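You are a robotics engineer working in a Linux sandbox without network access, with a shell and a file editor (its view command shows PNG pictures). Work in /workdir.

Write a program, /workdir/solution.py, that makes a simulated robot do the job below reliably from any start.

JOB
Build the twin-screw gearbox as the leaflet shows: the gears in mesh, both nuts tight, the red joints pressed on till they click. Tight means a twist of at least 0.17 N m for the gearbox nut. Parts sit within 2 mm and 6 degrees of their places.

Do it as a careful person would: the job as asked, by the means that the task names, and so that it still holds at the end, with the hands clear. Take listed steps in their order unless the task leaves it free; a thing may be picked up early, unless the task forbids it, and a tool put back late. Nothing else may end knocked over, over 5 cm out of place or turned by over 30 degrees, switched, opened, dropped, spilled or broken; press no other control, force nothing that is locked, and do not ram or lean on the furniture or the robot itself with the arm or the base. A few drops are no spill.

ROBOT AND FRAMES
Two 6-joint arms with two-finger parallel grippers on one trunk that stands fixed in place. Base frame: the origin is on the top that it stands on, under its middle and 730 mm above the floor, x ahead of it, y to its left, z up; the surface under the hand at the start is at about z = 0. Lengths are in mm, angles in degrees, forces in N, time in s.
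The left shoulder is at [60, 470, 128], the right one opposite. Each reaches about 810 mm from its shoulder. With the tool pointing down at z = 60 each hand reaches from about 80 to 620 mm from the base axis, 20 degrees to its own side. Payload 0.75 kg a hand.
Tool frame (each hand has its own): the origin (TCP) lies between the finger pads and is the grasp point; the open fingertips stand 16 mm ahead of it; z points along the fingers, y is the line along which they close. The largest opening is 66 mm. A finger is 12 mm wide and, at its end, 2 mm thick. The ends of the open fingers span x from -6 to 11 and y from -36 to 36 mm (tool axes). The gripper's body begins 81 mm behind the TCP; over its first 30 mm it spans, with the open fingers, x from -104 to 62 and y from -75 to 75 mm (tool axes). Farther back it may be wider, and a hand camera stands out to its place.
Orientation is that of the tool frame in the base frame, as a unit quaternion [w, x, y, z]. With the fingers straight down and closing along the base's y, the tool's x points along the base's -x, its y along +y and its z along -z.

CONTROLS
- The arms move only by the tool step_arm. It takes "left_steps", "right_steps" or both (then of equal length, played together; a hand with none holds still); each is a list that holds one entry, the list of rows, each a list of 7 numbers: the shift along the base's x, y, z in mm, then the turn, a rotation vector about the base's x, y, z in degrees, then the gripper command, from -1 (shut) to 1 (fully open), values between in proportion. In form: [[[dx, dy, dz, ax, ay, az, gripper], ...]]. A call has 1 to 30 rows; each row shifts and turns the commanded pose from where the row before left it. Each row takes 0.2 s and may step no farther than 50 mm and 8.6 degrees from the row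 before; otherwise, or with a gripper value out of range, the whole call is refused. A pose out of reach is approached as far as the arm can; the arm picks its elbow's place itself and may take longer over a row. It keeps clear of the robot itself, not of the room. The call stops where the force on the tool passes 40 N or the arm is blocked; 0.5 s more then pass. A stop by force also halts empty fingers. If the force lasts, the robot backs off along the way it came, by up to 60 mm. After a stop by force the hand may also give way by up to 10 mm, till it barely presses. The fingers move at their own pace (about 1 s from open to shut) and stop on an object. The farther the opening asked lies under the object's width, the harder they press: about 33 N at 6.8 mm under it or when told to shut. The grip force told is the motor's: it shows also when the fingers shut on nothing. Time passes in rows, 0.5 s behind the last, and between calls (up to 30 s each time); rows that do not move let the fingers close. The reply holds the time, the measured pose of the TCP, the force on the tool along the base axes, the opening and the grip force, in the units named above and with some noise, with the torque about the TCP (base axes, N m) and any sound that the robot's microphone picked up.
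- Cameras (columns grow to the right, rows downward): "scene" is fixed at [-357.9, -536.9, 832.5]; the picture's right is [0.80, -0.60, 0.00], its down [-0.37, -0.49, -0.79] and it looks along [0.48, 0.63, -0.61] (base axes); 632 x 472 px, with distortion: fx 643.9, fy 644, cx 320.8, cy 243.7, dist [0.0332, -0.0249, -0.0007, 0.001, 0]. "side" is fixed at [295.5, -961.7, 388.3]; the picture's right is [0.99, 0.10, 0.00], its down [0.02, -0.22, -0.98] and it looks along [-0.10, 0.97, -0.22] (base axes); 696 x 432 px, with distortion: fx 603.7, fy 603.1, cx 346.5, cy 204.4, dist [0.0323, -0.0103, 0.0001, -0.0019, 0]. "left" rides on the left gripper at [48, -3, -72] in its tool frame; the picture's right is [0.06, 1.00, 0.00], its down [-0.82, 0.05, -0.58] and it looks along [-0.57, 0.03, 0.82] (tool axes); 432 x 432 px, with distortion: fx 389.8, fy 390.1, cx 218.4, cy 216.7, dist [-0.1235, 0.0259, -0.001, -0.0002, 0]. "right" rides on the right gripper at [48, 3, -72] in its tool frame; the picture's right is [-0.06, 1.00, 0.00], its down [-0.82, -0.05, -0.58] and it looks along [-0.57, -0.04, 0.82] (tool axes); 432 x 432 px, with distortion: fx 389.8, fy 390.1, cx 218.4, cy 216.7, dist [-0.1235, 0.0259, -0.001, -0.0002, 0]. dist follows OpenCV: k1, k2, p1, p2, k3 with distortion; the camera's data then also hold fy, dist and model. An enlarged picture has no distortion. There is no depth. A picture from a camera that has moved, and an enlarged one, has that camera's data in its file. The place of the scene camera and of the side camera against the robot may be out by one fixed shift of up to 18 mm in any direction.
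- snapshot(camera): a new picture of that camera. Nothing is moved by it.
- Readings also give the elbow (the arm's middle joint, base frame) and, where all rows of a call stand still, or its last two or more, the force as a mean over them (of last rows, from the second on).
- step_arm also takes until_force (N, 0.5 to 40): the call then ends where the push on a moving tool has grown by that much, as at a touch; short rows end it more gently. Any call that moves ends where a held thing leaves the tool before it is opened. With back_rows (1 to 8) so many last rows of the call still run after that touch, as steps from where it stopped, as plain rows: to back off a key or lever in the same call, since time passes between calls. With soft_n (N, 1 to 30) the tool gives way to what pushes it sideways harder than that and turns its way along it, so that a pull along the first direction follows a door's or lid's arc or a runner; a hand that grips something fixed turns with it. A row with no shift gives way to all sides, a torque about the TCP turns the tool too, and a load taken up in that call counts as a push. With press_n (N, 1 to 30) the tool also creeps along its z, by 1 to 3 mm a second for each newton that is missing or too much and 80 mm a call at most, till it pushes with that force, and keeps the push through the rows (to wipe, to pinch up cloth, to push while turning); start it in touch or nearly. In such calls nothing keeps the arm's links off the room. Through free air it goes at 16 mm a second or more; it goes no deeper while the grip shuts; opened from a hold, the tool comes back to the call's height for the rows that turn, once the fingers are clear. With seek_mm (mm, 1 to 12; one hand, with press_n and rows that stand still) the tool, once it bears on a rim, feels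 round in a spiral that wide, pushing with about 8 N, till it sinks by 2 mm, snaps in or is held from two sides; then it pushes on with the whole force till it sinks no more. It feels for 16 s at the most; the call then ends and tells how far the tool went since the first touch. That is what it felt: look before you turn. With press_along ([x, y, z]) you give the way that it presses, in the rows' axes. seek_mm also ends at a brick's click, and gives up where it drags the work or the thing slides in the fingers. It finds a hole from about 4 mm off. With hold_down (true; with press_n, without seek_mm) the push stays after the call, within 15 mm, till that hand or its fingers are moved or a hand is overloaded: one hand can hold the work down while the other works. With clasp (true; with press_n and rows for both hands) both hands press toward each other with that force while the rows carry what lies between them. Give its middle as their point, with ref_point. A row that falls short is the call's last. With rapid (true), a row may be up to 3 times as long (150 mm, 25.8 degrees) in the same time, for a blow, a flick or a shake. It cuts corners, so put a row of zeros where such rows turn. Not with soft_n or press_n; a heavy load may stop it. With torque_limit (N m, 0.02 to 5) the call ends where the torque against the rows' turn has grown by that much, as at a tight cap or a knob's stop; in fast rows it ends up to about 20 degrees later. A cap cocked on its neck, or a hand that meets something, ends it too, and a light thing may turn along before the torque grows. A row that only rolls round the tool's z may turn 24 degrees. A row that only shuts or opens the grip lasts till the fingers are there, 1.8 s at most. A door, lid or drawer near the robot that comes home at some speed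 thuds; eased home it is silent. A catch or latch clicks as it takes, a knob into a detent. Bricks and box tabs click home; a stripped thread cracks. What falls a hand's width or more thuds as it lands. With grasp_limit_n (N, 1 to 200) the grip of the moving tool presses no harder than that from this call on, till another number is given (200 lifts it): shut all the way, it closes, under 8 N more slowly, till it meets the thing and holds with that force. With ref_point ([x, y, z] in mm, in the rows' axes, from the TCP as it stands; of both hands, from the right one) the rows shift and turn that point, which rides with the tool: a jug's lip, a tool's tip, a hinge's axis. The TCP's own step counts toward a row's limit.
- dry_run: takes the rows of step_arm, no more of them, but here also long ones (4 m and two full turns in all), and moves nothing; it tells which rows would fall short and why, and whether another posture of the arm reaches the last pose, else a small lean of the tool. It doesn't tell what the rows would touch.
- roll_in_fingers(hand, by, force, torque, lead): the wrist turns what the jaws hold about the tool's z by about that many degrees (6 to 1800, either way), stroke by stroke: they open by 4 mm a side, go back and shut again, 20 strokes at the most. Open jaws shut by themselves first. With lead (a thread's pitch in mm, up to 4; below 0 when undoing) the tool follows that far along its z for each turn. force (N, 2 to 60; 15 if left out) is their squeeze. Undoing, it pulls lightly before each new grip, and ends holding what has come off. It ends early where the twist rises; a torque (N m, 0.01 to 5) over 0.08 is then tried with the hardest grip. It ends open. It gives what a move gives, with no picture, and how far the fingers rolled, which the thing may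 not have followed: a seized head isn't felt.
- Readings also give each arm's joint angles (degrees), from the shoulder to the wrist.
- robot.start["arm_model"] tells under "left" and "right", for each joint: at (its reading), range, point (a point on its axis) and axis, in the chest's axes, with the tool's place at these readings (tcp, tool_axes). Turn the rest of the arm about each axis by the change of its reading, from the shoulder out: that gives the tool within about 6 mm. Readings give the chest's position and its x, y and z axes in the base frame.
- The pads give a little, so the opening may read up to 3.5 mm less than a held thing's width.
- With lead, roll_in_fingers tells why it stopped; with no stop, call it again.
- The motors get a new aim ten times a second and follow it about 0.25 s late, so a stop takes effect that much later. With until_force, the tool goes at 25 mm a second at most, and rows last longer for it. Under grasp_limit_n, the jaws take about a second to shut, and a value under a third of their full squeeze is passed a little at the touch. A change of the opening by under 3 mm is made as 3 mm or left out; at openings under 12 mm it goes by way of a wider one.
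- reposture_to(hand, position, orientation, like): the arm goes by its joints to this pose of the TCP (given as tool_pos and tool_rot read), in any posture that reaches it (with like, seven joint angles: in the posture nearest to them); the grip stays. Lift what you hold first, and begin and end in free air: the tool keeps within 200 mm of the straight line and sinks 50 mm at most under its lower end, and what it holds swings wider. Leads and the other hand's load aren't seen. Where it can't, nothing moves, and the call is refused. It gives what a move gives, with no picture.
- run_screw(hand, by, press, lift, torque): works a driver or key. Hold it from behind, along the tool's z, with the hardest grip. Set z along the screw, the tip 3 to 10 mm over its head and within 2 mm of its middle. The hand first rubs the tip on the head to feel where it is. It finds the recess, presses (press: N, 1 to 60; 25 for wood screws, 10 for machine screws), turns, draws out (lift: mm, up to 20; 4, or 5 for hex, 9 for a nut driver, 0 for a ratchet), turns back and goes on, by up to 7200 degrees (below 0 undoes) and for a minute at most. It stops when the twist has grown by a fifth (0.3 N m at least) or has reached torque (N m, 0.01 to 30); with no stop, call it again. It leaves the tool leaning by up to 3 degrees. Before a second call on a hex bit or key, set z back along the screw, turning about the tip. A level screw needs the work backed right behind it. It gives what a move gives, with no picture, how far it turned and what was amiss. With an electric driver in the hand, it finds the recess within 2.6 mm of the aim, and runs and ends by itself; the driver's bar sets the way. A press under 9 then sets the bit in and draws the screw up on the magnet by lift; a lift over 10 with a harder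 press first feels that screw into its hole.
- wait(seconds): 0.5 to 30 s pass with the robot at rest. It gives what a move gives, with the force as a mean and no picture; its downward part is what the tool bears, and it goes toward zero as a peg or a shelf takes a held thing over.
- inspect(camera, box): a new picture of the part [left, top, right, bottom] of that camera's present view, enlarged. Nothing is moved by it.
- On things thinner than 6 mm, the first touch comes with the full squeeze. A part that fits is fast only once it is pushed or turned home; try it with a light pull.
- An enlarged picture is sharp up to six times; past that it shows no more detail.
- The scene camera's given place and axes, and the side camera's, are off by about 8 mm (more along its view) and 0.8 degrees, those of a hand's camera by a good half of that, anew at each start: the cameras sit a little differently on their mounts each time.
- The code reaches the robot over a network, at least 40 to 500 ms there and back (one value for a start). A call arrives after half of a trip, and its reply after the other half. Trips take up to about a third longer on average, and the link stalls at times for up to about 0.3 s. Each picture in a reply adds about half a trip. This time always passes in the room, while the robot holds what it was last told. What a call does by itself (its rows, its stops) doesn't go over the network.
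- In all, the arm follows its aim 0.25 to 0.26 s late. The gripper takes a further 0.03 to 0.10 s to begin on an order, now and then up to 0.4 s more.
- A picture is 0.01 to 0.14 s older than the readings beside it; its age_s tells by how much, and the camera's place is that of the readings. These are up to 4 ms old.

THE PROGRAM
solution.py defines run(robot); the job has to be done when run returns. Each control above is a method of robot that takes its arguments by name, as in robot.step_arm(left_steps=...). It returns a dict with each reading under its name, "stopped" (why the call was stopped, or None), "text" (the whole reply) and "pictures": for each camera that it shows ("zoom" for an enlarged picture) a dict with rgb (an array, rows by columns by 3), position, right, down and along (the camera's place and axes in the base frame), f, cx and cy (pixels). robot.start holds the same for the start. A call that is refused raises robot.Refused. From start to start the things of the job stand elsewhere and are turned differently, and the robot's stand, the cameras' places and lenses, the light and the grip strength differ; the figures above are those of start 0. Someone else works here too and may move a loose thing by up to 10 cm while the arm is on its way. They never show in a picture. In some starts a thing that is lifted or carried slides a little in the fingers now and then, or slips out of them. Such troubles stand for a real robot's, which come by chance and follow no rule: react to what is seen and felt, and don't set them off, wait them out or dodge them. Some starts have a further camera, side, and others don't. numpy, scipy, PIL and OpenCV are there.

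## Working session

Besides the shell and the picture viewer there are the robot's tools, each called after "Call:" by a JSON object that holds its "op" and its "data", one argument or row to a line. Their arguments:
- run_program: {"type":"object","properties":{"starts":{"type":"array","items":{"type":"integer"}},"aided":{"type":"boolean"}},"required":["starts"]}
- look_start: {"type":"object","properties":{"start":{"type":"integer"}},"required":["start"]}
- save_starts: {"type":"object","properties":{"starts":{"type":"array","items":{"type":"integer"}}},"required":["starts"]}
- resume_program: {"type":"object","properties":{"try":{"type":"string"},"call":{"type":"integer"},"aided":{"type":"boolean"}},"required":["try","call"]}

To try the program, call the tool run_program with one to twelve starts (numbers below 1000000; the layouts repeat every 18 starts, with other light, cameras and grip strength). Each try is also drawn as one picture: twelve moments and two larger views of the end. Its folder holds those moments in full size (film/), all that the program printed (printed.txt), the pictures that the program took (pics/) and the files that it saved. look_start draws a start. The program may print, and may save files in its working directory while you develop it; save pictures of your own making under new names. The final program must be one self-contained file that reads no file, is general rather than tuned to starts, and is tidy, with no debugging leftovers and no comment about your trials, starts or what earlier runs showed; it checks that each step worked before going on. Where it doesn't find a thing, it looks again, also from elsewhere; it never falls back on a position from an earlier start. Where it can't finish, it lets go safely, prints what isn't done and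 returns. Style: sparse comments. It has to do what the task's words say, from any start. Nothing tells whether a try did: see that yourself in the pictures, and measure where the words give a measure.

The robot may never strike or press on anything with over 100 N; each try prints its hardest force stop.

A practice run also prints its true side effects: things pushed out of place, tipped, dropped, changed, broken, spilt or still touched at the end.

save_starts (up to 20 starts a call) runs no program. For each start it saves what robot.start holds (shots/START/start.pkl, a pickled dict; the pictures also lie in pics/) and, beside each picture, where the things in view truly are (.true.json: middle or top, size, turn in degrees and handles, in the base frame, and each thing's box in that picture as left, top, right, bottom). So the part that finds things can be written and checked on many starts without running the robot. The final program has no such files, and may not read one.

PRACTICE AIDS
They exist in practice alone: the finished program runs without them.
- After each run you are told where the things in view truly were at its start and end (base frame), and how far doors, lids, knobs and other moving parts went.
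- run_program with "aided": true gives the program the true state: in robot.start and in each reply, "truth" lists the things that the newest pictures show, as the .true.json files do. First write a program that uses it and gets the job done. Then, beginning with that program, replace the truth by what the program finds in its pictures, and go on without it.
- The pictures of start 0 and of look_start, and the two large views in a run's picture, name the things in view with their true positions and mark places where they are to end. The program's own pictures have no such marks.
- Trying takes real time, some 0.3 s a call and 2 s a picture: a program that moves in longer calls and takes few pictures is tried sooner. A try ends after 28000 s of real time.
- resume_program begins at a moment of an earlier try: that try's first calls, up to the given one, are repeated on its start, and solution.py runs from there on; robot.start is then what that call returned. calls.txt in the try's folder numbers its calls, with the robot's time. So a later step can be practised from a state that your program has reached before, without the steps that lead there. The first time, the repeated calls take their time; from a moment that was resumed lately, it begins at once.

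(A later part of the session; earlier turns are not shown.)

```bash
cd /workdir && cat src/f_plan.py src/g_look.py
```

```text
# ---------------------------------------------------------------- choosing poses and ways

def tool_turn(yaw, tilt=0):
    """Fingers down; a tilt above 0 points them toward the camera's side."""
    return turn(Z, yaw) @ DOWN @ turn(Y, tilt)


HAND = np.array([(54, 0, -80, 15), (0, -55, -100, 24), (0, 0, -100, 28), (0, 55, -100, 24), (-88, 0, -128, 28),
                 (-62, 0, -123, 25), (-34, 0, -114, 25), (0, 0, -145, 38), (0, 0, -200, 42)], float)
FINGER_POINTS = np.array([[[*np.add(a, b) / 2, 0.12 * back] for back in (0, 4, 9, 16, 25, 37, 52, 70)
                           for a, b in itertools.combinations_with_replacement(finger_section(side, back), 2)]
                          for side in (-1, 1)])
FINGER_POINTS[..., 3] *= 0.3
MAST = np.array([(12, 0, 60), (-133, 0, 545)], float)

Choice = namedtuple('Choice', 'cost posture tag')


def hand_balls(width):
    return np.vstack([HAND] + [points + (0, side * width / 2, 0, 0) for side, points in zip((-1, 1), FINGER_POINTS)])


def to_segment(points, a, b):
    share = ((points - a) @ (b - a) / ((b - a) @ (b - a))).clip(0, 1)
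    return np.linalg.norm(points - a - np.outer(share, b - a), axis=1)


def likeness(A, B):
    return np.exp(-(norm(A[:3, 3] - B[:3, 3]) / 70) ** 2 - (norm(A[:3, :3] - B[:3, :3]) / 0.7) ** 2)


class Planner:
    """Chooses postures and ways that keep the arms clear of the scene."""

    def __init__(self, scene):
        self.scene = scene
        self.mishaps = []    # tool poses at which the present step has failed

    def room(self, arm, postures, width=None, spare=None, loaded=True):
        """The least gap between the arm and anything else at each of the postures, up to 60 mm.

        With a width, the hand is at work: its fingers may come closer, and their gaps count threefold.
        """
        width, closeness = (arm.width, 1) if width is None else (width, 3)
        hand, open_hand = hand_balls(width), hand_balls(66)[1:]
        load = apply(arm.load.hold, arm.load.kind.corners) if arm.load and loaded else np.zeros((0, 3))
        radii = np.r_[hand[:, 3], np.zeros(len(load)), np.full(5, 38)]
        balls, gaps = [], []
        for q in postures:
            T, _, joints = arm.chain(q)
            balls.append(np.r_[apply(T, np.r_[hand[:, :3], load]), np.linspace(joints[2], joints[4], 5)])
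            T, _, joints = arm.linkage.chain(q)
            read = apply(T, open_hand[:, :3])
            own = np.min([STAND.distance(read), to_segment(read, *MAST) - 22, to_segment(read, *joints[1:3]) - 46], 0)
            gaps.append(min((own - open_hand[:, 3]).min() - 5, (balls[-1][:len(HAND), 2] - HAND[:, 3]).min()))
        balls = np.vstack(balls)
        gap = np.minimum(self.scene.distance(balls, spare), to_segment(balls, *MAST) - 18)
        gap = (gap.reshape(len(postures), -1) - radii) * np.where(radii < 5, closeness, 1)
        return np.minimum(gap.min(1), gaps).clip(None, 60)

    def best_posture(self, arm, choices, wanted, rise=0, then=lambda tag: 0, limit=np.inf, **options):
        """Of (cost, tool pose, tag) choices the cheapest that has room and is in reach, also from `rise` above.

        `then` gives the cost of what has to follow a choice; none that costs `limit` or more is taken.
        """
        best = Choice(limit, None, None)
        choices = [(cost + sum(8 * likeness(T, mishap) for mishap in self.mishaps), T, tag) for cost, T, tag in choices]
        for cost, T, tag in sorted(choices, key=lambda choice: choice[0]):
            if cost >= best.cost:
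                break
            q = arm.joints_for(T)
            above = arm.joints_for(shift(0, 0, rise) @ T, q) if rise and q is not None else q
            if above is None:
                continue
            gap = self.room(arm, [q], **options)[0]
            stretch = max(0, 47 - q[2], 38 - above[2]) * 1.5 if rise else max(0, 26 - q[2])
            cost += max(0, wanted - gap) / wanted * 10 + max(0, abs(q[5]) - 110) / 20 + stretch / 3
            if gap > 0 and cost < best.cost:
                best = min(best, Choice(cost + then(tag), above, tag), key=lambda choice: choice.cost)
        return best if best.cost < limit else None

    def raised(self, arm, q, height):
        """A posture like q with the tool at least at that height, drawn in as far as that needs."""
        T = arm.chain(q)[0]
        inward = unit((arm.shoulder - T[:3, 3]) * (1, 1, 0))
        for back in (0, 20, 40, 70, 100, 140, 180, -40, -80, -130):
            higher = arm.joints_for(shift(Z * max(0, height - T[2, 3]) + inward * back) @ T, q)
            if higher is not None and higher[2] > 25 and higher[1] > -15:
                return higher
        return q

    def travel(self, arm, goal):
        """Goes to a posture by the lowest way that has room."""
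        ends = self.room(arm, [arm.q, goal]).clip(None, 22) - 2
        best = None
        for height in (0, 110, 150, 190, 230, 270, 320):
            way = [arm.q, self.raised(arm, arm.q, height), self.raised(arm, goal, height), goal] if height else [arm.q, goal]
            steps = np.vstack([np.linspace(a, b, int((abs(b - a) / (2.5, 2.5, 3, 6, 6, 10)).max()) + 2) for a, b in zip(way, way[1:])])
            places = np.array([arm.linkage.chain(q)[0][:3, 3] for q in steps])
            away = np.linalg.norm(places[:, None] - places[[0, -1]], axis=2)
            spare = (self.room(arm, steps) - np.minimum((ends + 0.1 * away).min(1), 20)).min()
            if not best or spare > best[0]:
                best = spare, way
            if spare >= 0:
                break
        arm.follow(best[1][1:])

    def aimed(self, arm, target, distance, T):
        """The tool's pose, turned like T, from which its camera has the target well in view."""
        camera = T @ arm.mount
        return shift(target - apply(camera, distance * unit((0, -0.14, 1)))) @ T

    def blind(self, arm, T, target):
        """The share of the target's surroundings that the base hides from the camera at a tool pose."""
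        eye, points = apply(T, arm.mount[:3, 3]), target + box_corners((-12, -12, 0), (12, 12, 10))
        if self.scene.base is None:
            return 0
        to_base = inv(self.scene.base)
        return BASE.hides(apply(to_base, points), apply(to_base, eye), 1).mean()

    def viewpoint(self, arm, target, distance, avoid=None, best_tilt=30):
        """A posture for a look at the target; `avoid` is a place from which it has been looked at."""
        choices = []
        for yaw, tilt, share in itertools.product(range(0, 360, 30), (30, 15, 0, -15), (1, 0.8, 1.3)):
            T = self.aimed(arm, target, distance * share, tool_turn(yaw, tilt))
            cost = abs(best_tilt - tilt) / 5 + 15 * abs(1 - share) + angle_between(T[:3, 0], arm.tool[:3, 0]) / 45
            if avoid is not None:
                cost += max(0, 1 - norm(apply(T, arm.mount[:3, 3]) - avoid) / (0.6 * distance)) * 12
            choices.append((cost + 25 * self.blind(arm, T, target), T, None))
        return self.best_posture(arm, choices, 40)

    def park(self, arm):
        swing = 15 * np.sign(arm.shoulder[1]) * (arm.name == 'left')
        self.travel(arm, arm.joints_for(turn(Z, -swing, arm.shoulder) @ shift(*arm.shoulder[:2] + (250, 0), 320) @ DOWN))


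# ---------------------------------------------------------------- finding things

SEARCH = GRID[::4, ::4].reshape(-1, 2)
SEARCH = np.pad(SEARCH[((SEARCH > (-130, -330)) & (SEARCH < (660, 720))).all(1)], ((0, 0), (0, 1)))
IN_REACH = ((SEARCH[:, :2] > (-60, -250)) & (SEARCH[:, :2] < (570, 610))).all(1)


def outline_box(T, kind, margin):
    corners = apply(T, kind.corners)
    return np.vstack([corners + margin * way for way in (*np.eye(3), *-np.eye(3))])


def stands(T):
    return abs(T[2, 2]) > 0.97


def fit_part(views, kind, start, modes, others=()):
    """The score and the pose of a part near a starting pose; its teeth may stand in any way."""
    about, phases, found = apply(start, kind.middle), [0], []
    if 0 < kind.period < 90:
        modes, phases = np.c_[modes, spread(0, (0, 0, kind.period / 6), start)], (0, -1, 1)
    for phase in phases:
        T = start @ turn(Z, phase * kind.period / 3)
        seen = fit(views, [Body(kind.shape, T)], modes, others, about, tries=6)
        found.append((seen.score * (seen.count > 40), seen.motion @ T))
    return max(found, key=lambda f: f[0])


class Finder(Planner):
    """Calibrates the arms on the base, and finds the loose parts with the hands' cameras."""

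    def __init__(self, robot):
        super().__init__(Scene())
        self.left, self.right = self.arms = [Arm(robot, name) for name in ('left', 'right')]
        self.working, self.outlooks = self.right, []
        self.unseen = np.ones(len(SEARCH))

    def go(self, arm, posture):
        """Takes an arm to a posture once the other one is out of its way."""
        if self.working is not arm:
            self.park(self.working)
            self.working = arm
        self.travel(arm, posture)

    def covered(self, arm, q):
        camera = arm.chain(q)[0] @ arm.mount
        ahead = apply(inv(camera), SEARCH)
        inside = (abs(ahead[:, :2]) < ahead[:, 2:] * (0.38, 0.5)).all(1) & (ahead[:, 2] < 560)
        to_base = inv(self.scene.base)
        inside[inside] = ~BASE.hides(apply(to_base, SEARCH[inside]), apply(to_base, camera[:3, 3]), 8)
        return inside

    def sight_base(self, arm, view):
        centre = apply(self.scene.base, (0, 0, PLATE))
        seen = fit([view], self.scene.assembly(), arm.doubt(centre), about=centre, tries=24)
        if seen.score > 0.55 and seen.count > 80:
            arm.learn(seen, centre)
            return True
        return False

    def glance(self, arm):
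        """Takes a whole picture and notes what it shows."""
        picture = arm.picture()
        view = arm.view(picture, arm.q, arm.width)
        if self.sight_base(arm, view):
            view = arm.view(picture, arm.q, arm.width)
        self.scene.take_in(view)
        self.unseen[self.covered(arm, arm.q)] *= 0.1

    def first_sight(self, arm):
        """Looks down on the table till the arm's camera shows the base."""
        mounted, place = False, None
        for target in ((290, 130, 0), (290, 20, 0), (260, 240, 0), (380, 130, 0), (200, 80, 0), (300, -90, 0)):
            if self.scene.base is not None:
                target = self.scene.base[:3, 3] - 100 * Y
            best = self.viewpoint(arm, np.array(target), 430, place)
            if best:
                self.go(arm, best.posture)
                place = apply(arm.tool, arm.mount[:3, 3])
                mounted = mounted or arm.find_mount()
                found = mounted and find_base(arm.look())
                if found:
                    return found
        raise Failed(f'the {arm.name} camera does not show the base')

    def calibrate(self, arm):
        seen, guess = self.first_sight(arm)
        found, scene = seen.motion @ guess, self.scene
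        if scene.base is None:
            scene.base = shift(*found[:2, 3], 0) @ turn(Z, heading(found[:3, 0]))
        found = found @ turn(Z, 180 * (found[:3, 0] @ scene.base[:3, 0] < 0))
        arm.learn(seen._replace(motion=found @ inv(scene.base)), apply(found, (0, 0, 45)))
        centre, shots = apply(scene.base, (0, 0, PLATE)), []
        for yaw, tilt, distance in ((0, 0, 260), (-50, 10, 220), (-110, -5, 210), (-20, -20, 230), (30, 15, 210), (70, -10, 230), (120, 5, 220)):
            turns = [(more, tool_turn(heading(centre - arm.shoulder) + yaw, tilt - more)) for more in (0, 15, 30)]
            best = self.best_posture(arm, [(more / 8, self.aimed(arm, centre, distance, T), None) for more, T in turns], 30)
            if best and best.cost < 8:
                self.go(arm, best.posture)
                shots.append((arm.picture(), arm.q, arm.width))
                self.sight_base(arm, arm.view(*shots[-1]))
        if arm is self.left:
            scene.base = arm.anchor() @ scene.base
        for x, y, yaw, tilt in itertools.product(range(-40, 600, 100), range(-260, 660, 100), (0, 90, 180, 270), (25, 0)):
            target = np.array([x, y, 0])
            q = arm.joints_for(self.aimed(arm, target, 400, tool_turn(heading(target - arm.shoulder) + yaw, tilt)))
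            if q is not None and q[1] > -32 and q[2] > 25 and abs(q[5]) < 125:
                self.outlooks.append((arm, q, self.covered(arm, q) * (1 if tilt else 0.7)))
        return shots

    def explore(self, interest, least):
        """Looks from where most of the interesting places that are not yet seen come into view."""
        def gain(outlook):
            arm, q, covered = outlook
            return covered @ (interest * self.unseen) * (1 if arm is self.working else 0.3) / (1 + abs(q - arm.q).max() / 400)
        for outlook in sorted(self.outlooks, key=gain, reverse=True):
            arm, q, covered = outlook
            if covered @ (interest * self.unseen) > least and self.room(arm, [q])[0] > 15:
                self.outlooks = [other for other in self.outlooks if other is not outlook]
                self.go(arm, q)
                self.glance(arm)
                return True
        return False

    def survey(self):
        shots = [(arm, shot) for arm in self.arms for shot in self.calibrate(arm)]
        while self.explore(IN_REACH, 45):
            pass
        for arm, shot in shots:
            self.scene.take_in(arm.view(*shot))

    def refit(self, view, kind, start, mm, degrees):
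        """Fits a part that rests on the table."""
        modes = spread((mm, mm, 2), (1, 1, 0 if stands(start) and kind is not BAR else degrees))
        if not stands(start):
            modes = np.c_[modes, spread(0, 3, start)[:, :2]]
        return fit_part([view], kind, start, modes, self.scene.assembly())

    def examine(self, arm, part):
        """Finds in a close picture how the part rests; returns whether it is there."""
        kind, best = part.kind, (0, None)
        view = arm.look(part.place + box_corners((-1, -1, 0), (1, 1, 1)) * (kind.extent + 8, kind.extent + 8, kind.height))
        for rest in kind.rests:
            if best[0] > 0.55 and not stands(rest):
                continue
            for yaw in [0] if stands(rest) and kind is not BAR else range(0, 180 if kind.two_way else 360, 20):
                found = self.refit(view, kind, shift(part.place) @ turn(Z, yaw) @ rest, 6 + kind.radius / 4, 9)
                best = max(best, found, key=lambda f: f[0])
        if best[0] < (0.45 if part.merit > 0.5 else 0.58):
            return False
        self.scene.confirm(part, best[1])
        return True

    def arm_for(self, place):
        return self.left if norm((place - self.left.shoulder)[:2]) < max(620, norm((place - self.right.shoulder)[:2])) else self.right

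    def look_at(self, target, distance, avoid=None, best_tilt=30):
        """Has a glance at a place on the table; returns the arm that took it, if one could."""
        first = self.arm_for(target)
        for arm in sorted(self.arms, key=lambda arm: arm is not first):
            best = self.viewpoint(arm, target, distance, avoid, best_tilt)
            if best:
                self.go(arm, best.posture)
                self.glance(arm)
                return arm
        return None

    def locate(self, part):
        """Has a close look at a part, if need be from two sides; returns whether it is there."""
        eye = None
        for _ in range(2):
            arm = self.look_at(part.place, 330 if part.kind is BAR else 220, eye, 30 if part.kind is BAR else 0)
            if part not in self.scene.parts:
                return False
            if arm and self.examine(arm, part):
                return True
            eye = arm and apply(arm.tool, arm.mount[:3, 3])
        self.scene.parts.remove(part)
        return False

    def find(self, kind, near):
        """A loose part of that kind with its pose; the search spreads from a place where one may be."""
        self.unseen[:] = 1
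        for _ in range(24):
            parts = [part for part in self.scene.parts if part.kind is kind]
            part = max(parts, key=lambda part: min(part.merit, 0.6) - norm(part.place - near) / 3000 - part.troubles / 12, default=None)
            interest = np.exp(-0.5 * (np.linalg.norm(SEARCH - near, axis=1) / 110) ** 2) + 0.02 + 0.03 * IN_REACH
            if part and (part.merit > 0.5 or interest @ self.unseen < 0.4 * interest.sum()):
                if self.locate(part):
                    return part
                near = part.place if part.merit > 0.5 else near
            elif not self.explore(interest, 0):
                break
        raise Failed(f'no {kind.name} was found')
```

```bash
cd /workdir && cat src/h_handle.py
```

```text
# ---------------------------------------------------------------- picking up and putting down

REACH_IN = 3.0    # how far the fingertips go beyond the middle of the contact
OPENING, NARROW = 15.0, 9.0    # how much wider than a part the fingers open
# how far a part may have slid in the fingers, along and about the tool's axes, the likeliest first
SLIDES = [((1.5, 0.5, 1.5), (1, 4, 1)), ((2, 0.7, 2), (4, 5, 4)), ((4, 0.7, 4), (2, 12, 2)), ((6, 1, 6), (3, 28, 3))]
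SPOTS = SEARCH[((SEARCH[:, :2] > (60, -220)) & (SEARCH[:, :2] < (520, 500))).all(1)]

Grasp = namedtuple('Grasp', 'cost arm hold posture pose width')


class Lost(Failed):
    """The part is no longer in the fingers, or not where it was seen."""


def nominal_hold(arm, kind, lean):
    """A part's pose in the tool frame; with the part upright the tool is tilted by lean."""
    pad = -arm.errors[18] if kind is NUT else PAD
    return shift(pad, 0, TIP - REACH_IN) @ turn(Y, -lean) @ inv(DOWN) @ shift(0, 0, -kind.grip)


def spins(kind):
    return np.arange(0, 359, kind.period or 15)


def tilt_of(T):
    return angle_between(T[:3, 2], -Z)


def tip_height(T, width):
    return min(apply(T @ shift(0, side * width / 2, 0), finger_section(side, 0))[:, 2].min() for side in (-1, 1))


def above_table(T, width):
    return shift(0, 0, max(0, 1.5 - tip_height(T, width))) @ T


def headroom(kind, T):
    """How far above its grip the hand has to be to pass over a part."""
    return apply(T, kind.corners)[:, 2].max() - apply(T, (0, 0, kind.grip))[2] + 18


def rolled_level(T):
    """A lying part's pose, turned about its own axis till its y is level and its x points down."""
    side = unit(np.cross(Z, T[:3, 2]))
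    return pose(np.c_[np.cross(side, T[:3, 2]), side, T[:3, 2]], T[:3, 3])


def grasp_poses(kind, rest):
    """A resting part's pose, turned in each of the ways in which the fingers can close across it."""
    if stands(rest):
        T = aligned(rest, Z * np.sign(rest[2, 2]))
        T = shift(apply(rest, kind.middle) - apply(T, kind.middle)) @ T
        return [T @ turn(Z, spin) for spin in spins(kind)]
    poses = [rolled_level(rest)]
    if kind.two_way:
        poses.append(rolled_level(rest @ turn(Y, 180, kind.middle)))
    return [T @ turn(Z, spin + roll) for T in poses for spin in (0, 180) for roll in (0, -14, 14, -28, 28)]


class Handler(Finder):
    """Picks parts up, and moves them on the table."""

    def best_grasp(self, arm, part, lean, limit=np.inf, rest=None):
        kind, rest, grasps = part.kind, part.pose if rest is None else rest, []
        hold, place = nominal_hold(arm, kind, lean), apply(rest, kind.middle) * (1, 1, 0)
        poses = [P for P in grasp_poses(kind, rest) if tilt_of(P @ inv(hold)) < 52]
        for more, width in ((0, kind.width + OPENING), (3, kind.width + NARROW)):
            if poses and not any(grasp.cost < 7 for grasp in grasps):
                tools = [above_table(P @ inv(hold), width) for P in poses]
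                costs = [more + tilt_of(T) / 12 + 6 * abs(T[2, 1]) + 6 * self.blind(arm, shift(25 * Z) @ T, place) for T in tools]
                best = self.best_posture(arm, zip(costs, tools, poses), 12, headroom(kind, poses[0]), limit=limit, width=width, spare=part)
                if best:
                    grasps.append(Grasp(best.cost, arm, hold, best.posture, best.tag, width))
        return min(grasps, key=lambda grasp: grasp.cost, default=None)

    def holding(self, arm):
        return -4 < arm.width - arm.load.kind.width < 2

    def fit_hold(self, arm, view, others):
        """Finds how the part sits in the fingers; returns whether the picture shows it."""
        part, tool = arm.load, arm.tool
        contact, best = apply(tool, (PAD, 0, TIP - REACH_IN)), (0, None)
        for mm, degrees in SLIDES:
            if best[0] < 0.62:
                start = best[1] if best[0] > 0.3 else tool @ part.hold
                modes = transfer(apply(start, part.kind.middle) - contact) @ spread(mm, degrees, tool)
                found = fit_part([view], part.kind, start, modes, others)
                best = found if found[0] > best[0] + 0.04 else best
        if best[0] > 0.42:
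            part.hold = inv(tool) @ best[1]
        return best[0] > 0.42

    def check_hold(self, arm, view=None, others=()):
        kind = arm.load.kind
        if not self.holding(arm):
            raise Lost(f'the {kind.name} is not in the fingers')
        if view and self.fit_hold(arm, view, others):
            return
        if not self.fit_hold(arm, arm.look(outline_box(arm.tool @ arm.load.hold, kind, 8)), others):
            raise Failed(f'the {kind.name} does not show in the fingers')

    def pick(self, part, grasp, lift=22):
        kind, arm, start = part.kind, grasp.arm, grasp.pose
        arm.grip = opening_command(grasp.width)
        self.go(arm, grasp.posture)
        score, T = self.refit(arm.look(outline_box(start, kind, 8)), kind, start, 3, 4)
        say(' pick', score, difference(T, start))
        if score < 0.42:
            raise Lost(f'the {kind.name} is not where it was')
        part.pose = T
        start = min(grasp_poses(kind, T), key=lambda P: norm(difference(P, start)))
        target = above_table(start @ inv(grasp.hold), grasp.width)
        if norm(difference(target, arm.tool)[:2]) > 3:
            arm.move_to(shift(0, 0, headroom(kind, start)) @ target, (3, 6))
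        arm.move_to(shift(0, 0, 7) @ target)
        if not arm.move_to(target, (1.5, 1.3), 5) and norm(difference(target, arm.tool)[:3]) > 3:
            raise Failed(f'the fingers do not get down to the {kind.name}')
        say(' at', difference(arm.tool, target))
        arm.set_opening(0)
        part.hold = inv(arm.tool) @ start
        part.hold = shift(0, -apply(part.hold, (0, 0, kind.grip))[1], 0) @ part.hold
        arm.load = part
        if not self.holding(arm):
            self.let_go(arm)
            raise Lost(f'the fingers missed the {kind.name}')
        self.scene.take_away(part)
        arm.move_to(shift(0, 0, lift) @ arm.tool)
        self.check_hold(arm)
        say(' hold', difference(part.hold, grasp.hold), arm.width)

    def let_go(self, arm):
        """Opens the fingers and draws them back clear of the part."""
        arm.relax()
        part, arm.load = arm.load, None
        part.pose = arm.tool @ part.hold
        arm.set_opening(max(part.kind.width + 10, 18))
        arm.move_to(arm.tool @ shift(0, 0, apply(part.hold, part.kind.corners)[:, 2].min() - TIP - 14))

    def free_spots(self, arm, taker, part):
        """Places on the table, with their costs, where one hand can put a part for a hand to take it well."""
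        reach = [np.linalg.norm((SPOTS - a.shoulder)[:, :2], axis=1) for a in (taker, arm)]
        gap = self.scene.distance(SPOTS + 10 * Z, part)
        to_base = BASE.distance(apply(inv(self.scene.base), SPOTS + 5 * Z))
        cost = (45 - gap).clip(0) / 4 + (80 - to_base).clip(0) / 12 + np.linalg.norm(SPOTS - part.place, axis=1) / 150
        cost += (abs(reach[0] - 385) - 145).clip(0) / 8 + (reach[1] - 550).clip(0) / 30
        cost += (170 - np.linalg.norm(SPOTS, axis=1)).clip(0) / 10 + 1000 * (gap < part.kind.width / 2 + 8)
        return [(cost[k], SPOTS[k]) for k in np.argsort(cost)[:16] if cost[k] < 1000]

    def best_rest(self, arm, taker, part, hold, limit=np.inf):
        """Where to put a part down, upright if that can be."""
        def regrasp(rest):
            grasps = [] if stands(rest) else [self.best_grasp(taker, part, lean, 12, rest) for lean in (45, -45)]
            return 0 if stands(rest) else min([max(0, grasp.cost - 5) for grasp in grasps if grasp], default=np.inf)

        kind, choices, spots = part.kind, [], self.free_spots(arm, taker, part)
        rests = [(0, UPRIGHT)] + [(9, rest @ turn(Z, spin)) for rest in kind.rests for spin in (0, 180) if abs(rest[2, 2]) < 0.1]
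        for more, rest in rests:
            tilt = tilt_of(rest @ inv(hold))
            for (cost, spot), yaw in itertools.product(spots if tilt < 58 else [], range(0, 360, 30)):
                P = shift(spot) @ turn(Z, yaw) @ rest
                if kind is BAR:
                    cost += max(0, 15 - self.scene.distance(apply(P, kind.corners), part).min())
                across = abs(P[:3, 2] @ unit((taker.shoulder - spot) * (1, 1, 0)))
                choices.append((more + cost + across + tilt / 12, P @ inv(hold), P))
        return self.best_posture(arm, choices, 12, 25, regrasp, limit, width=kind.width + OPENING, spare=part, loaded=False)

    def put_down(self, arm, taker):
        part = arm.load
        best = self.best_rest(arm, taker, part, part.hold)
        if not best:
            raise Failed(f'there is no place for the {part.kind.name}')
        say(' put down at', best.tag[:3, 3], best.tag[:3, 2], best.cost)
        self.go(arm, best.posture)
        if not self.holding(arm):
            raise Lost(f'the {part.kind.name} is not in the fingers')
        self.fit_hold(arm, arm.look(outline_box(arm.tool @ part.hold, part.kind, 8)), ())
        arm.move_to(shift(0, 0, 6) @ best.tag @ inv(part.hold))
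        arm.push_to(shift(0, 0, -2.5) @ best.tag @ inv(part.hold))
        say(' down', difference(arm.tool @ part.hold, best.tag), arm.force)
        self.let_go(arm)
        part.pose = best.tag
        self.scene.put(part)
```

```bash
cd /workdir && cat src/i_build.py; cat mk.sh ck.sh exp3.py dbg.py ed.py
```

```text
# ---------------------------------------------------------------- building

# seat: the part's pose on the base; gates: the heights over it at which the part meets a pin or a hole
Step = namedtuple('Step', 'kind seat gates')
THREAD, PITCH = 6.1, 1.0    # a nut slides down its stud to this height, where its thread takes
TWIST = 0.25    # N m
WRIST, STROKE = np.eye(6)[5], 155    # the last joint turns a nut between this angle and its negative
STOPS = {NUT: THREAD, JOINT: 5.0}    # how high these stand over their seats before they are screwed or pressed
Seating = namedtuple('Seating', 'cost posture seat arm lean hold')


class Absent(Failed):
    """The part is not at its seat."""


def leaflet():
    def pair(kind, y, z, *gates):
        return [Step(kind, shift(0, side * y, z), gates) for side in (-1, 1)]
    return [*pair(BUSH, HOLES, 67, 7), *pair(LARGE_GEAR, HOLES, 68, 14), *pair(SMALL_GEAR, PINS, 82, 17, 10.5),
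            *pair(SLEEVE, STUDS, PLATE, 48.2), Step(BAR, shift(0, 0, 102) @ turn(Z, 90), (20.3,)),
            *pair(NUT, STUDS, 110, 12.2), *pair(BUSH, HOLES, 103, 29, 7), *pair(JOINT, HOLES, 120, 12)]


def hover_height(step):
    return step.gates[0] + 14 + 10 * (step.kind is BAR)


def mesh(kind, T):
    """The way a gear's teeth stand, as a complex number that is the same for all four gears when they mesh."""
    side = np.sign(T[1, 3])
    sense = side if kind is SMALL_GEAR else -side
    return side * np.exp(2j * np.pi * sense * heading(T[:3, 0]) / kind.period), sense


class Site:
    """Work at one seat, by the base's pose as the hand's camera last showed it."""

    def __init__(self, builder, arm, step, seat, hold):
        self.builder, self.scene, self.arm, self.hold = builder, builder.scene, arm, hold
        self.kind, self.gates, self.seat, self.base = step.kind, step.gates, seat, builder.scene.base
        self.hover, self.sighted = hover_height(step), False

    def part_at(self, height):
        return self.base @ shift(0, 0, height) @ self.seat

    def tool_at(self, height):
        return self.part_at(height) @ inv(self.hold)

    @property
    def error(self):
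        """How far the part, where the fingers have it, is from its seat."""
        return difference(inv(self.base) @ self.arm.tool @ self.hold, self.seat)

    def sight_base(self, views, part):
        place = self.part_at(0)[:3, 3]
        modes = spread(0.6, 0.12) if self.sighted else self.arm.doubt(place)
        seen = fit(views, self.scene.assembly(self.base), modes, [Body(self.kind.shape, part)], place, tries=12)
        say('  base', seen.score, seen.count, difference(seen.motion @ self.base @ self.seat, self.base @ self.seat))
        if seen.score > 0.42 and seen.count > 60:
            self.base, self.sighted = seen.motion @ self.base, True
        elif not self.sighted:
            raise Failed('the base does not show')

    def measure(self, *heights):
        """The part's pose near one of these heights over its seat, as a picture shows it."""
        around = np.r_[outline_box(self.part_at(0), self.kind, 22), outline_box(self.part_at(max(heights)), self.kind, 8)]
        views = [self.arm.look(around)] + ([] if self.sighted else [self.arm.look()])
        self.sight_base(views, self.part_at(heights[0]))
        best = 0, None
        for height in heights:
            if best[0] < 0.6:
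                modes = spread((0.4, 0.4, 2), (1, 1, 0.5)) if height < 8 else spread((1, 1, 3), (4, 4, 0.5))
                found = fit_part(views[:1], self.kind, self.part_at(height), modes, self.scene.assembly(self.base))
                say('  measured', height, found[0], difference(found[1], self.part_at(0)))
                best = max(best, found, key=lambda f: f[0])
        if best[0] < 0.4:
            raise Absent(f'the {self.kind.name} does not show at its place')
        return best[1]

    def height(self, T):
        return apply(inv(self.part_at(0)) @ T, np.zeros(3))[2]


class Insertion(Site):
    """Takes a held part down to its seat and leaves it there."""

    def __init__(self, builder, arm, step, seat, hold):
        super().__init__(builder, arm, step, seat, hold)
        self.part = arm.load or Part(step.kind, np.zeros(3), 1)
        self.stop, self.slack = STOPS.get(step.kind, 0), 3.5 if step.kind is JOINT else 1.8

    def sight(self):
        """Looks at the held part and the base together."""
        arm, part, mouth = self.arm, self.part, self.part_at(self.gates[0])[:3, 3]
        views = [arm.look()] if self.kind is BAR or not self.sighted else []
        if self.kind is not BAR:
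            views.append(arm.look(np.r_[outline_box(arm.tool @ part.hold, self.kind, 4), mouth + box_corners((-20,) * 3, (20, 20, 0))]))
        self.builder.check_hold(arm, views[-1], self.scene.assembly(self.base))
        slid, self.hold = difference(part.hold, self.hold), part.hold
        say('  hold', slid)
        if norm(slid[:3]) > 4 or norm(slid[3:5]) > 6:
            raise Failed(f'the {self.kind.name} slid in the fingers')
        self.sight_base(views, arm.tool @ part.hold)
        if self.kind in GEARS:
            self.match_teeth(views)

    def match_teeth(self, views):
        """Turns the seat so that the gear's teeth fall between those of the gears that are in place."""
        wanted, others = 0, [Body(self.kind.shape, self.arm.tool @ self.hold)] + self.scene.assembly(self.base)
        for kind, T in self.scene.mounted:
            if kind in GEARS:
                score, seen = fit_part(views, kind, self.base @ T, spread(0.25, 0), others)
                say('  teeth', kind.name, score, difference(seen, self.base @ T))
                if score > 0.35:
                    T[:3, :3] = turn(Z, heading((inv(self.base) @ seen)[:3, 0]))[:3, :3]
                wanted += mesh(kind, T)[0] / (T[1, 3] - self.seat[1, 3]) ** 2
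        own, sense = mesh(self.kind, self.seat)
        self.seat = self.seat @ turn(Z, sense * np.angle(wanted / own) / (2 * np.pi) * self.kind.period)

    def line_up(self):
        self.arm.move_to(self.tool_at(self.hover - 7))
        self.sight()
        self.arm.move_to(self.tool_at(self.gates[0] + 2.5), (0.7, 2.5), 6)
        say('  line', self.error - (0, 0, self.gates[0], 0, 0, 0))

    def seek(self):
        self.arm.step([np.zeros(6)] * 2, press_n=6, seek_mm=3, press_along=[0, 0, -1])
        say('  seek', self.error, self.arm.force, self.arm.reply['stopped'])

    def lower(self):
        """Returns whether the part has gone past all its gates."""
        for gate in self.gates:
            if self.error[2] > gate - 3:
                self.arm.push_to(self.tool_at(gate - 5))
                say('  gate', gate, self.error, self.arm.force)
            if self.error[2] > gate - 2.5:
                self.seek()
            if self.error[2] > gate - 2.5 or not self.builder.holding(self.arm):
                return False
            self.base = shift(*apply(pose(self.base[:3, :3]), self.error[:3] * (1, 1, 0))) @ self.base
        for beyond in (2, 3):
            if self.error[2] > self.stop + 1:
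                self.arm.push_to(self.tool_at(self.stop - beyond))
                say('  seat', self.error, self.arm.force, self.arm.width)
        return True

    def settled(self):
        """Returns whether the free part is down; where it has stuck on its way, the fingers take it again."""
        T = self.measure(*dict.fromkeys((self.stop, 0, self.stop + 4, *self.gates)))
        if self.height(T) < self.stop + self.slack:
            if self.kind in GEARS:
                self.seat = self.seat @ turn(Z, heading((inv(self.part_at(0)) @ T)[:3, 0]))
            return True
        target = shift(apply(T, self.kind.middle) - apply(self.part_at(0), self.kind.middle)) @ self.tool_at(0)
        self.arm.move_to(target, (1.5, 1.5))
        self.arm.set_opening(0)
        self.arm.load, self.part.hold = self.part, self.hold
        self.arm.move_to(self.tool_at(self.hover))
        return False

    def run(self):
        if not self.arm.load and self.settled():
            return self.seat
        self.sight()
        for _ in range(3):
            self.line_up()
            through = self.lower()
            self.sight()
            say('  seen', self.error)
            if through and self.error[2] < min(self.stop + self.slack + 1.2, self.gates[-1] - 3):
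                self.builder.let_go(self.arm)
                if self.settled():
                    return self.seat
            else:
                self.arm.move_to(self.tool_at(self.hover))
        raise Failed(f'the {self.kind.name} does not go in')


class Tightening(Site):
    """Runs a nut down its stud with the wrist, stroke by stroke, and tightens it."""

    def twist(self):
        return -np.array(self.arm.reply[self.arm.name + '_ft_torque']) @ self.arm.tool[:3, 2]

    def grip(self, height, pad):
        """Winds the wrist back and shuts the fingers so that the nut lies at x = pad between them."""
        arm = self.arm
        self.hold = shift(pad - self.hold[0, 3], 0, 0) @ self.hold
        arm.follow([np.r_[arm.q[:5], -STROKE * arm.sense]])
        self.seat = self.seat @ turn(Z, heading((inv(self.part_at(0)) @ arm.tool @ self.hold)[:3, 0]))
        if norm(self.error[:2]) > 0.8 or abs(self.error[2] - height + 0.7) > 1.2:
            arm.move_to(self.tool_at(height - 0.7), (0.8, 1.2), 6)
        arm.set_opening(0)
        say('  grip', self.error - (0, 0, height, 0, 0, 0), arm.width, arm.reply[arm.name + '_finger_force'])
        if not self.gripping():
            raise Failed('the fingers missed the nut')

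    def gripping(self):
        return -4 < self.arm.width - NUT.width < 2 and norm(self.error[:2]) < 3

    def release(self):
        self.arm.relax()
        self.arm.set_opening(NUT.width + 11)

    def roll(self, angle, pace, limit, sink=0):
        """Turns the wrist alone, following the thread; returns whether the twist grew by the limit."""
        arm = self.arm
        rates = joint_twists(*arm.linkage.chain(arm.command))
        goal = arm.command + np.linalg.solve(rates, [0, 0, -angle / 360 * PITCH - sink, 0, 0, 0]) + arm.sense * WRIST * angle
        stopped = arm.send(list(np.linspace(arm.command, goal, int(angle / pace) + 2)[1:]), torque_limit=limit)
        if stopped and 'torque' not in stopped:
            raise Failed(f'the {arm.name} arm was stopped: {stopped}')
        return bool(stopped)

    def run_down(self, height, sink):
        """One stroke, slow near the seat; returns the nut's new height and whether it resists."""
        arm, resists = self.arm, False
        self.grip(max(height, 0), -arm.errors[18])
        while arm.roll < STROKE - 10 and self.gripping() and not resists:
            before, free = arm.roll, (height - 0.6) / PITCH * 360
            resists = self.roll(min(STROKE - before, max(free, 78)), 6.9 if free > 78 else 3, 0.15, sink) or self.twist() > 0.15
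            height, sink = height - (arm.roll - before) / 360 * PITCH, 0
            say('  rolled', height, arm.roll, self.error[:3], arm.force, self.twist(), arm.width)
        self.release()
        return height, resists

    def cinch(self, height, limit=TWIST):
        """Turns the nut on a little, held in the pads' middle; returns whether it stood the full twist."""
        self.grip(max(height, 0), PAD)
        stood = self.roll(45, 3, limit)
        say('  cinch', limit, stood, self.arm.roll + STROKE, self.twist(), self.error[:3], self.arm.force, self.arm.width)
        self.release()
        return stood

    def run(self):
        height = self.height(self.measure(THREAD, 3, 0))
        height, stood = THREAD if height > THREAD - 1.5 else height - 0.5, 0
        for stroke in range(14):
            height, resists = self.run_down(height, 2.0 * (stroke == 0))
            stood = resists and sum(self.cinch(height, limit) for limit in (0.2, 0.25, 0.3, 0.35, 0.25))
            if stood > 1:
                break
        self.arm.move_to(shift(0, 0, 24) @ self.arm.tool)
        if self.height(self.measure(0, 3, THREAD)) > 1.8 or stood < 2:
            raise Failed('the nut is not tight')


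class Pressing(Site):
    """Presses a joint home with the shut fingertips."""

    def run(self):
        arm = self.arm
        height = self.height(self.measure(STOPS[JOINT], 0, 9))
        arm.set_opening(0)
        arm.move_to(self.tool_at(height + 4), (1, 2))
        for force in (15, 22, 30):
            arm.step([np.zeros(6)] * 8, press_n=force, press_along=[0, 0, -1])
            say('  press', force, self.error, arm.force)
            if self.error[2] < 1.5 and any(sound in other.heard for sound in ('snap', 'click') for other in self.builder.arms):
                break
        arm.move_to(self.tool_at(self.hover))
        arm.set_opening(30)
        if self.height(self.measure(0, STOPS[JOINT])) > 1.3:
            raise Failed('the joint is not home')


class Builder(Handler):
    def __init__(self, robot):
        super().__init__(robot)
        self.clue = None    # where the part that is wanted was last seen
        self.visited = False    # whether it has been over its seat, and may be there

    def best_seating(self, arm, step, hold, width):
        choices = []
        for spin in spins(step.kind):
            seat = step.seat @ turn(Z, spin)
            T = self.scene.base @ seat @ inv(hold)
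            inward = T[:3, 0] @ self.scene.base[:3, 1] * np.sign(seat[1, 3])
            choices.append((1 + tilt_of(T) / 6 - inward + (arm is self.right), T, seat))
        return self.best_posture(arm, choices, 6, hover_height(step), width=width, loaded=False)

    def seatings(self, step, holds, width):
        """For each arm and each of the holds that reach the seat a Seating, the cheapest first."""
        found = [Seating(*best, arm, lean, hold) for arm in self.arms for lean, hold in holds(arm)
                 for best in [self.best_seating(arm, step, hold, width)] if best]
        if not found:
            raise Failed(f'no hand reaches the place of the {step.kind.name}')
        return sorted(found, key=lambda seating: seating.cost)

    def ways_in(self, step):
        leans = [0] if step.kind is NUT else [0, 10, -10, 20, -20, 30, -30, 45, -45]
        return self.seatings(step, lambda arm: [(lean, nominal_hold(arm, step.kind, lean)) for lean in leans], step.kind.width + 10)

    def plan(self, part, ways, detour):
        """The best grasp, and whether it leads straight to the seat or to another place on the table."""
        least, plan = np.inf, None
        for way in ways:
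            grasp = self.best_grasp(way.arm, part, way.lean, least - way.cost)
            if grasp:
                least, plan = way.cost + grasp.cost, (grasp, True)
        cost, taker = ways[0].cost + detour, ways[0].arm
        for lean, arm in itertools.product(sorted(range(-135, 136, 15), key=abs), self.arms):
            grasp = self.best_grasp(arm, part, lean, least - cost)
            rest = grasp and self.best_rest(arm, taker, part, grasp.hold, least - cost - grasp.cost)
            if rest:
                least, plan = cost + grasp.cost + rest.cost, (grasp, False)
        if not plan:
            raise Failed(f'the {part.kind.name} cannot be grasped')
        say(part.kind.name, part.place, part.pose[:3, 2], plan[0].arm.name, 'direct' if plan[1] else 'MOVE', least, plan[0].cost, 'lean', wrap(heading(plan[0].hold[[2, 0], 2]) - 180), plan[0].posture)
        return plan

    def work_at(self, step, way, width, work):
        """Takes an empty hand over a seat at which a part stands."""
        self.scene.pending = [Body(step.kind.toothless, self.scene.base @ shift(0, 0, step.gates[0]) @ way.seat)]
        way.arm.grip = opening_command(width)
        self.go(way.arm, way.posture)
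        self.scene.pending = []
        return work(self, way.arm, step, way.seat, way.hold).run()

    def mount(self, step):
        """Gets a part into a hand, by way of a better place on the table if need be, and puts it in."""
        ways, direct = self.ways_in(step), len(self.mishaps) % 2 == 1
        if self.visited and not self.working.load:
            with suppress(Absent):
                return self.work_at(step, ways[0], step.kind.width + 12, Insertion)
        self.visited = False
        for moves in range(4):
            if not self.working.load:
                part = self.find(step.kind, ways[0].arm.shoulder * (1, 0.55, 0) + 200 * X if self.clue is None else self.clue)
                self.clue, part.troubles = part.place, part.troubles + 1
                grasp, direct = self.plan(part, ways, 6 + 10 * moves + 6 * (step.kind is JOINT))
                self.pick(part, grasp)
                part.troubles -= 1
            arm, part = self.working, self.working.load
            best = direct and self.best_seating(arm, step, part.hold, step.kind.width + 10)
            if best:
                say(' insert', best.cost, best.posture)
                self.go(arm, best.posture)
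                self.clue, self.visited = None, True
                return Insertion(self, arm, step, best.tag, part.hold).run()
            self.put_down(arm, ways[0].arm)
            self.clue = part.place
        raise Failed(f'the {step.kind.name} cannot be taken the right way up')

    def build(self, step):
        seat = self.mount(step)
        checkpoint(self, 'fin', step)
        if step.kind is NUT:
            self.work_at(step, self.ways_in(step)[0], NUT.width + 11, Tightening)
        if step.kind is JOINT:
            holds = [(lean, shift(PAD, 0, TIP) @ turn(Y, -lean) @ inv(DOWN) @ shift(0, 0, -JOINT.height)) for lean in (0, 10, -10, 20, -20)]
            self.work_at(step, self.seatings(step, lambda arm: holds, 30)[0], 30, Pressing)
        self.scene.mounted.append((step.kind, seat))
        self.clue, self.visited, self.left.heard, self.right.heard = None, False, '', ''

    def recover(self):
        """Gets the hand free after a failure, and looks for what it may have lost."""
        arm, self.scene.pending = self.working, []
        arm.relax()
        lost = arm.load and not self.holding(arm)
        place = arm.tool[:3, 3] * (1, 1, 0)
        if lost:
            arm.load = None
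        if not arm.load and arm.width < 30:
            arm.set_opening(arm.width + 11)
        for rise in (60, 40, 20):
            if place @ place > 0 and arm.tool[2, 3] < 190 and arm.joints_for(shift(0, 0, rise) @ arm.tool, arm.q) is not None:
                arm.move_to(shift(0, 0, rise) @ arm.tool)
                break
        if lost:
            self.clue = place
            self.look_at(place, 330)

    def persist(self, action, *arguments):
        self.mishaps = []
        while True:
            try:
                if self.mishaps:
                    self.recover()
                return action(*arguments)
            except Failed as failure:
                self.mishaps.append(self.working.tool)
                if len(self.mishaps) > 7:
                    raise
                say('FAILED', failure)
                print(f'Trying again: {failure}.')

    def finish(self):
        """Sets down what a hand still holds, and takes the hands away."""
        with suppress(Failed):
            if self.working.load:
                self.put_down(self.working, self.working)
        for arm in sorted(self.arms, key=lambda arm: arm is not self.working):
            if arm.load:
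                arm.set_opening(arm.width + 11)
            arm.load, self.working = None, arm
            self.park(arm)


def run(robot):
    builder, steps = Builder(robot), leaflet()
    try:
        builder.persist(builder.survey)
        while steps:
            checkpoint(builder, 15 - len(steps))
            builder.persist(builder.build, steps[0])
            steps.pop(0)
    except Failed as failure:
        print(f'Given up: {failure}. Not done: {", ".join(step.kind.name for step in steps)}.')
    try:
        builder.persist(builder.finish)
    except Failed as failure:
        print(f'The hands are not taken away: {failure}.')
#!/bin/sh
cat src/*.py "$@" > solution.py
python3 -c "import ast;ast.parse(open('solution.py').read())"
#!/bin/sh
# ck.sh RUN NAME : append a checkpoint to solution.py
f=$(ls runs/$1/ck_$2.pkl | head -1); echo $f
echo "BLOB='$(base64 -w0 $f)'" >> solution.py; wc -c solution.py


_run = run
def experiment(robot):
    if 'BLOB' not in globals(): return _run(robot)
    B,k0=restore(robot,BLOB)
    for k,step in list(enumerate(leaflet()))[int(k0):]:
        checkpoint(B,k)
        B.persist(B.build,step)
    B.persist(B.finish)

# ======== development wrapper
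import pickle, sys, time, traceback, os, io, base64, zlib
np.set_printoptions(precision=2, suppress=True, linewidth=200)
FITS, MOVES, TEXTS, _fit, _send = [], [], [], fit, Arm.send
def _who(n=2):
    f = sys._getframe(n); out = []
    while f and len(out) < 3 and f.f_code.co_name != 'run':
        if f.f_code.co_name[0] != '<': out.append(f.f_code.co_name)
        f = f.f_back
    return '<'.join(out)
def _names():
    return {id(BASE): 'base', **{id(k.toothless): k.name + '-' for k in KINDS}, **{id(k.shape): k.name for k in KINDS}, **{id(s): 'finger' for s in FINGERS.values()}}
PICS = {}
def fit(views, bodies, modes, others=(), about=None, tries=8):
    r = _fit(views, bodies, modes, others, about, tries)
    N = _names(); pack = lambda bs, M=np.eye(4): [(N.get(id(s), '?'), M @ T) for s, T in bs]
    for v in views:
        if not hasattr(v, 'n'):
            v.n = len(PICS); PICS[v.n] = dict(jpg=cv2.imencode('.png', v.rgb)[1], f=v.f, c=v.centre, camera=v.camera, fingers=[T for _, T in v.fingers], call=CALLS[0])
    FITS.append(dict(who=_who(), views=[v.n for v in views], bodies=pack(bodies, r.motion), start=pack(bodies), others=pack(others), score=r.score, count=r.count, modes=modes, about=about))
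    return r
def _dsend(self, commands, stride=36, **o):
    q0, c0 = self.q, self.command
    r = _send(self, commands, stride, **o)
    MOVES.append(dict(arm=self.name, who=_who(), q0=q0, c0=c0, commands=commands, q=self.q, stopped=r, force=self.force, o=o, call=CALLS[0], bearing=self.bearing(self.q)))
    return r
Arm.send = _dsend
CALLS = [0]
class Counting:
    def __init__(self, robot): self._r = robot; self.start = robot.start; self.Refused = robot.Refused; self.clock = 0
    def __getattr__(self, n):
        def call(**k):
            CALLS[0] += 1
            r = getattr(self._r, n)(**k); self.clock = r.get("clock", self.clock)
            TEXTS.append((CALLS[0], n, {a: b for a, b in k.items() if 'steps' not in a}, r['text']))
            extra = {a: r[a] for a in r if 'sound' in a or 'heard' in a}
            if extra or r.get('stopped'): say('   !', n, r.get('stopped'), extra)
            return r
        return call
SAY = open('say.txt', 'w')
def say(*a): print('[%d]' % CALLS[0], *[round(float(x), 2) if isinstance(x, (float, np.floating)) else x for x in a], flush=True, file=SAY)
class _P(pickle.Pickler):
    def persistent_id(s, o):
        if isinstance(o, Kind): return 'K' + o.name
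        if isinstance(o, Counting): return 'robot'
        if isinstance(o, type) and o.__name__ in globals() and globals()[o.__name__] is o: return 'C' + o.__name__
    def reducer_override(s, o):
        if type(o).__name__ in ('Builder', 'Arm', 'Scene', 'Part', 'Linkage'): return object.__new__, (type(o),), o.__dict__
        return NotImplemented
K = [0]
def checkpoint(B, k, step=None):
    if k == 'fin':
        if step.kind not in STOPS: return
        k = K[0] + .5
    else: K[0] = k
    B.scene.gaps = {}
    f = io.BytesIO()
    for a in B.arms: a.reply = None; a.lens = {**a.lens, 'rgb': np.zeros_like(a.lens['rgb'])}
    _P(f).dump((B, k, CALLS[0])); open('ck_%04.1f_%d.pkl' % (k, CALLS[0]), 'wb').write(zlib.compress(f.getvalue()))
def restore(robot, blob):
    class U(pickle.Unpickler):
        def persistent_load(s, p): return robot if p == 'robot' else globals()[p[1:]] if p[0] == 'C' else {k.name: k for k in KINDS}[p[1:]]
    B, k, CALLS[0] = U(io.BytesIO(zlib.decompress(base64.b64decode(blob)))).load()
    B.mishaps = []
    for a in B.arms: a.sense = np.sign(a.linkage.axes[5] @ a.linkage.tool[:3, 2])
    return B, k
_main = experiment if 'experiment' in globals() else run
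EXTRA = {}
def run(robot):
    robot = Counting(robot)
    try: _main(robot)
    except BaseException: traceback.print_exc(limit=-2, file=sys.stdout)
    pickle.dump(dict(fits=FITS, moves=MOVES, pics=PICS, texts=TEXTS, **EXTRA), open('log.pkl', 'wb'))
    print('calls', CALLS[0], 'clock', robot.clock, 'cpu %.0f' % time.process_time())
def rep(f,a,b,n=1):
    s=open(f).read();assert s.count(a)>=1,(f,a);assert n==0 or s.count(a)==n,(f,a,s.count(a));open(f,'w').write(s.replace(a,b))
def between(f,a,b,new):
    s=open(f).read();i=s.index(a);j=s.index(b,i) if b else len(s);open(f,'w').write(s[:i]+new+s[j:])
```

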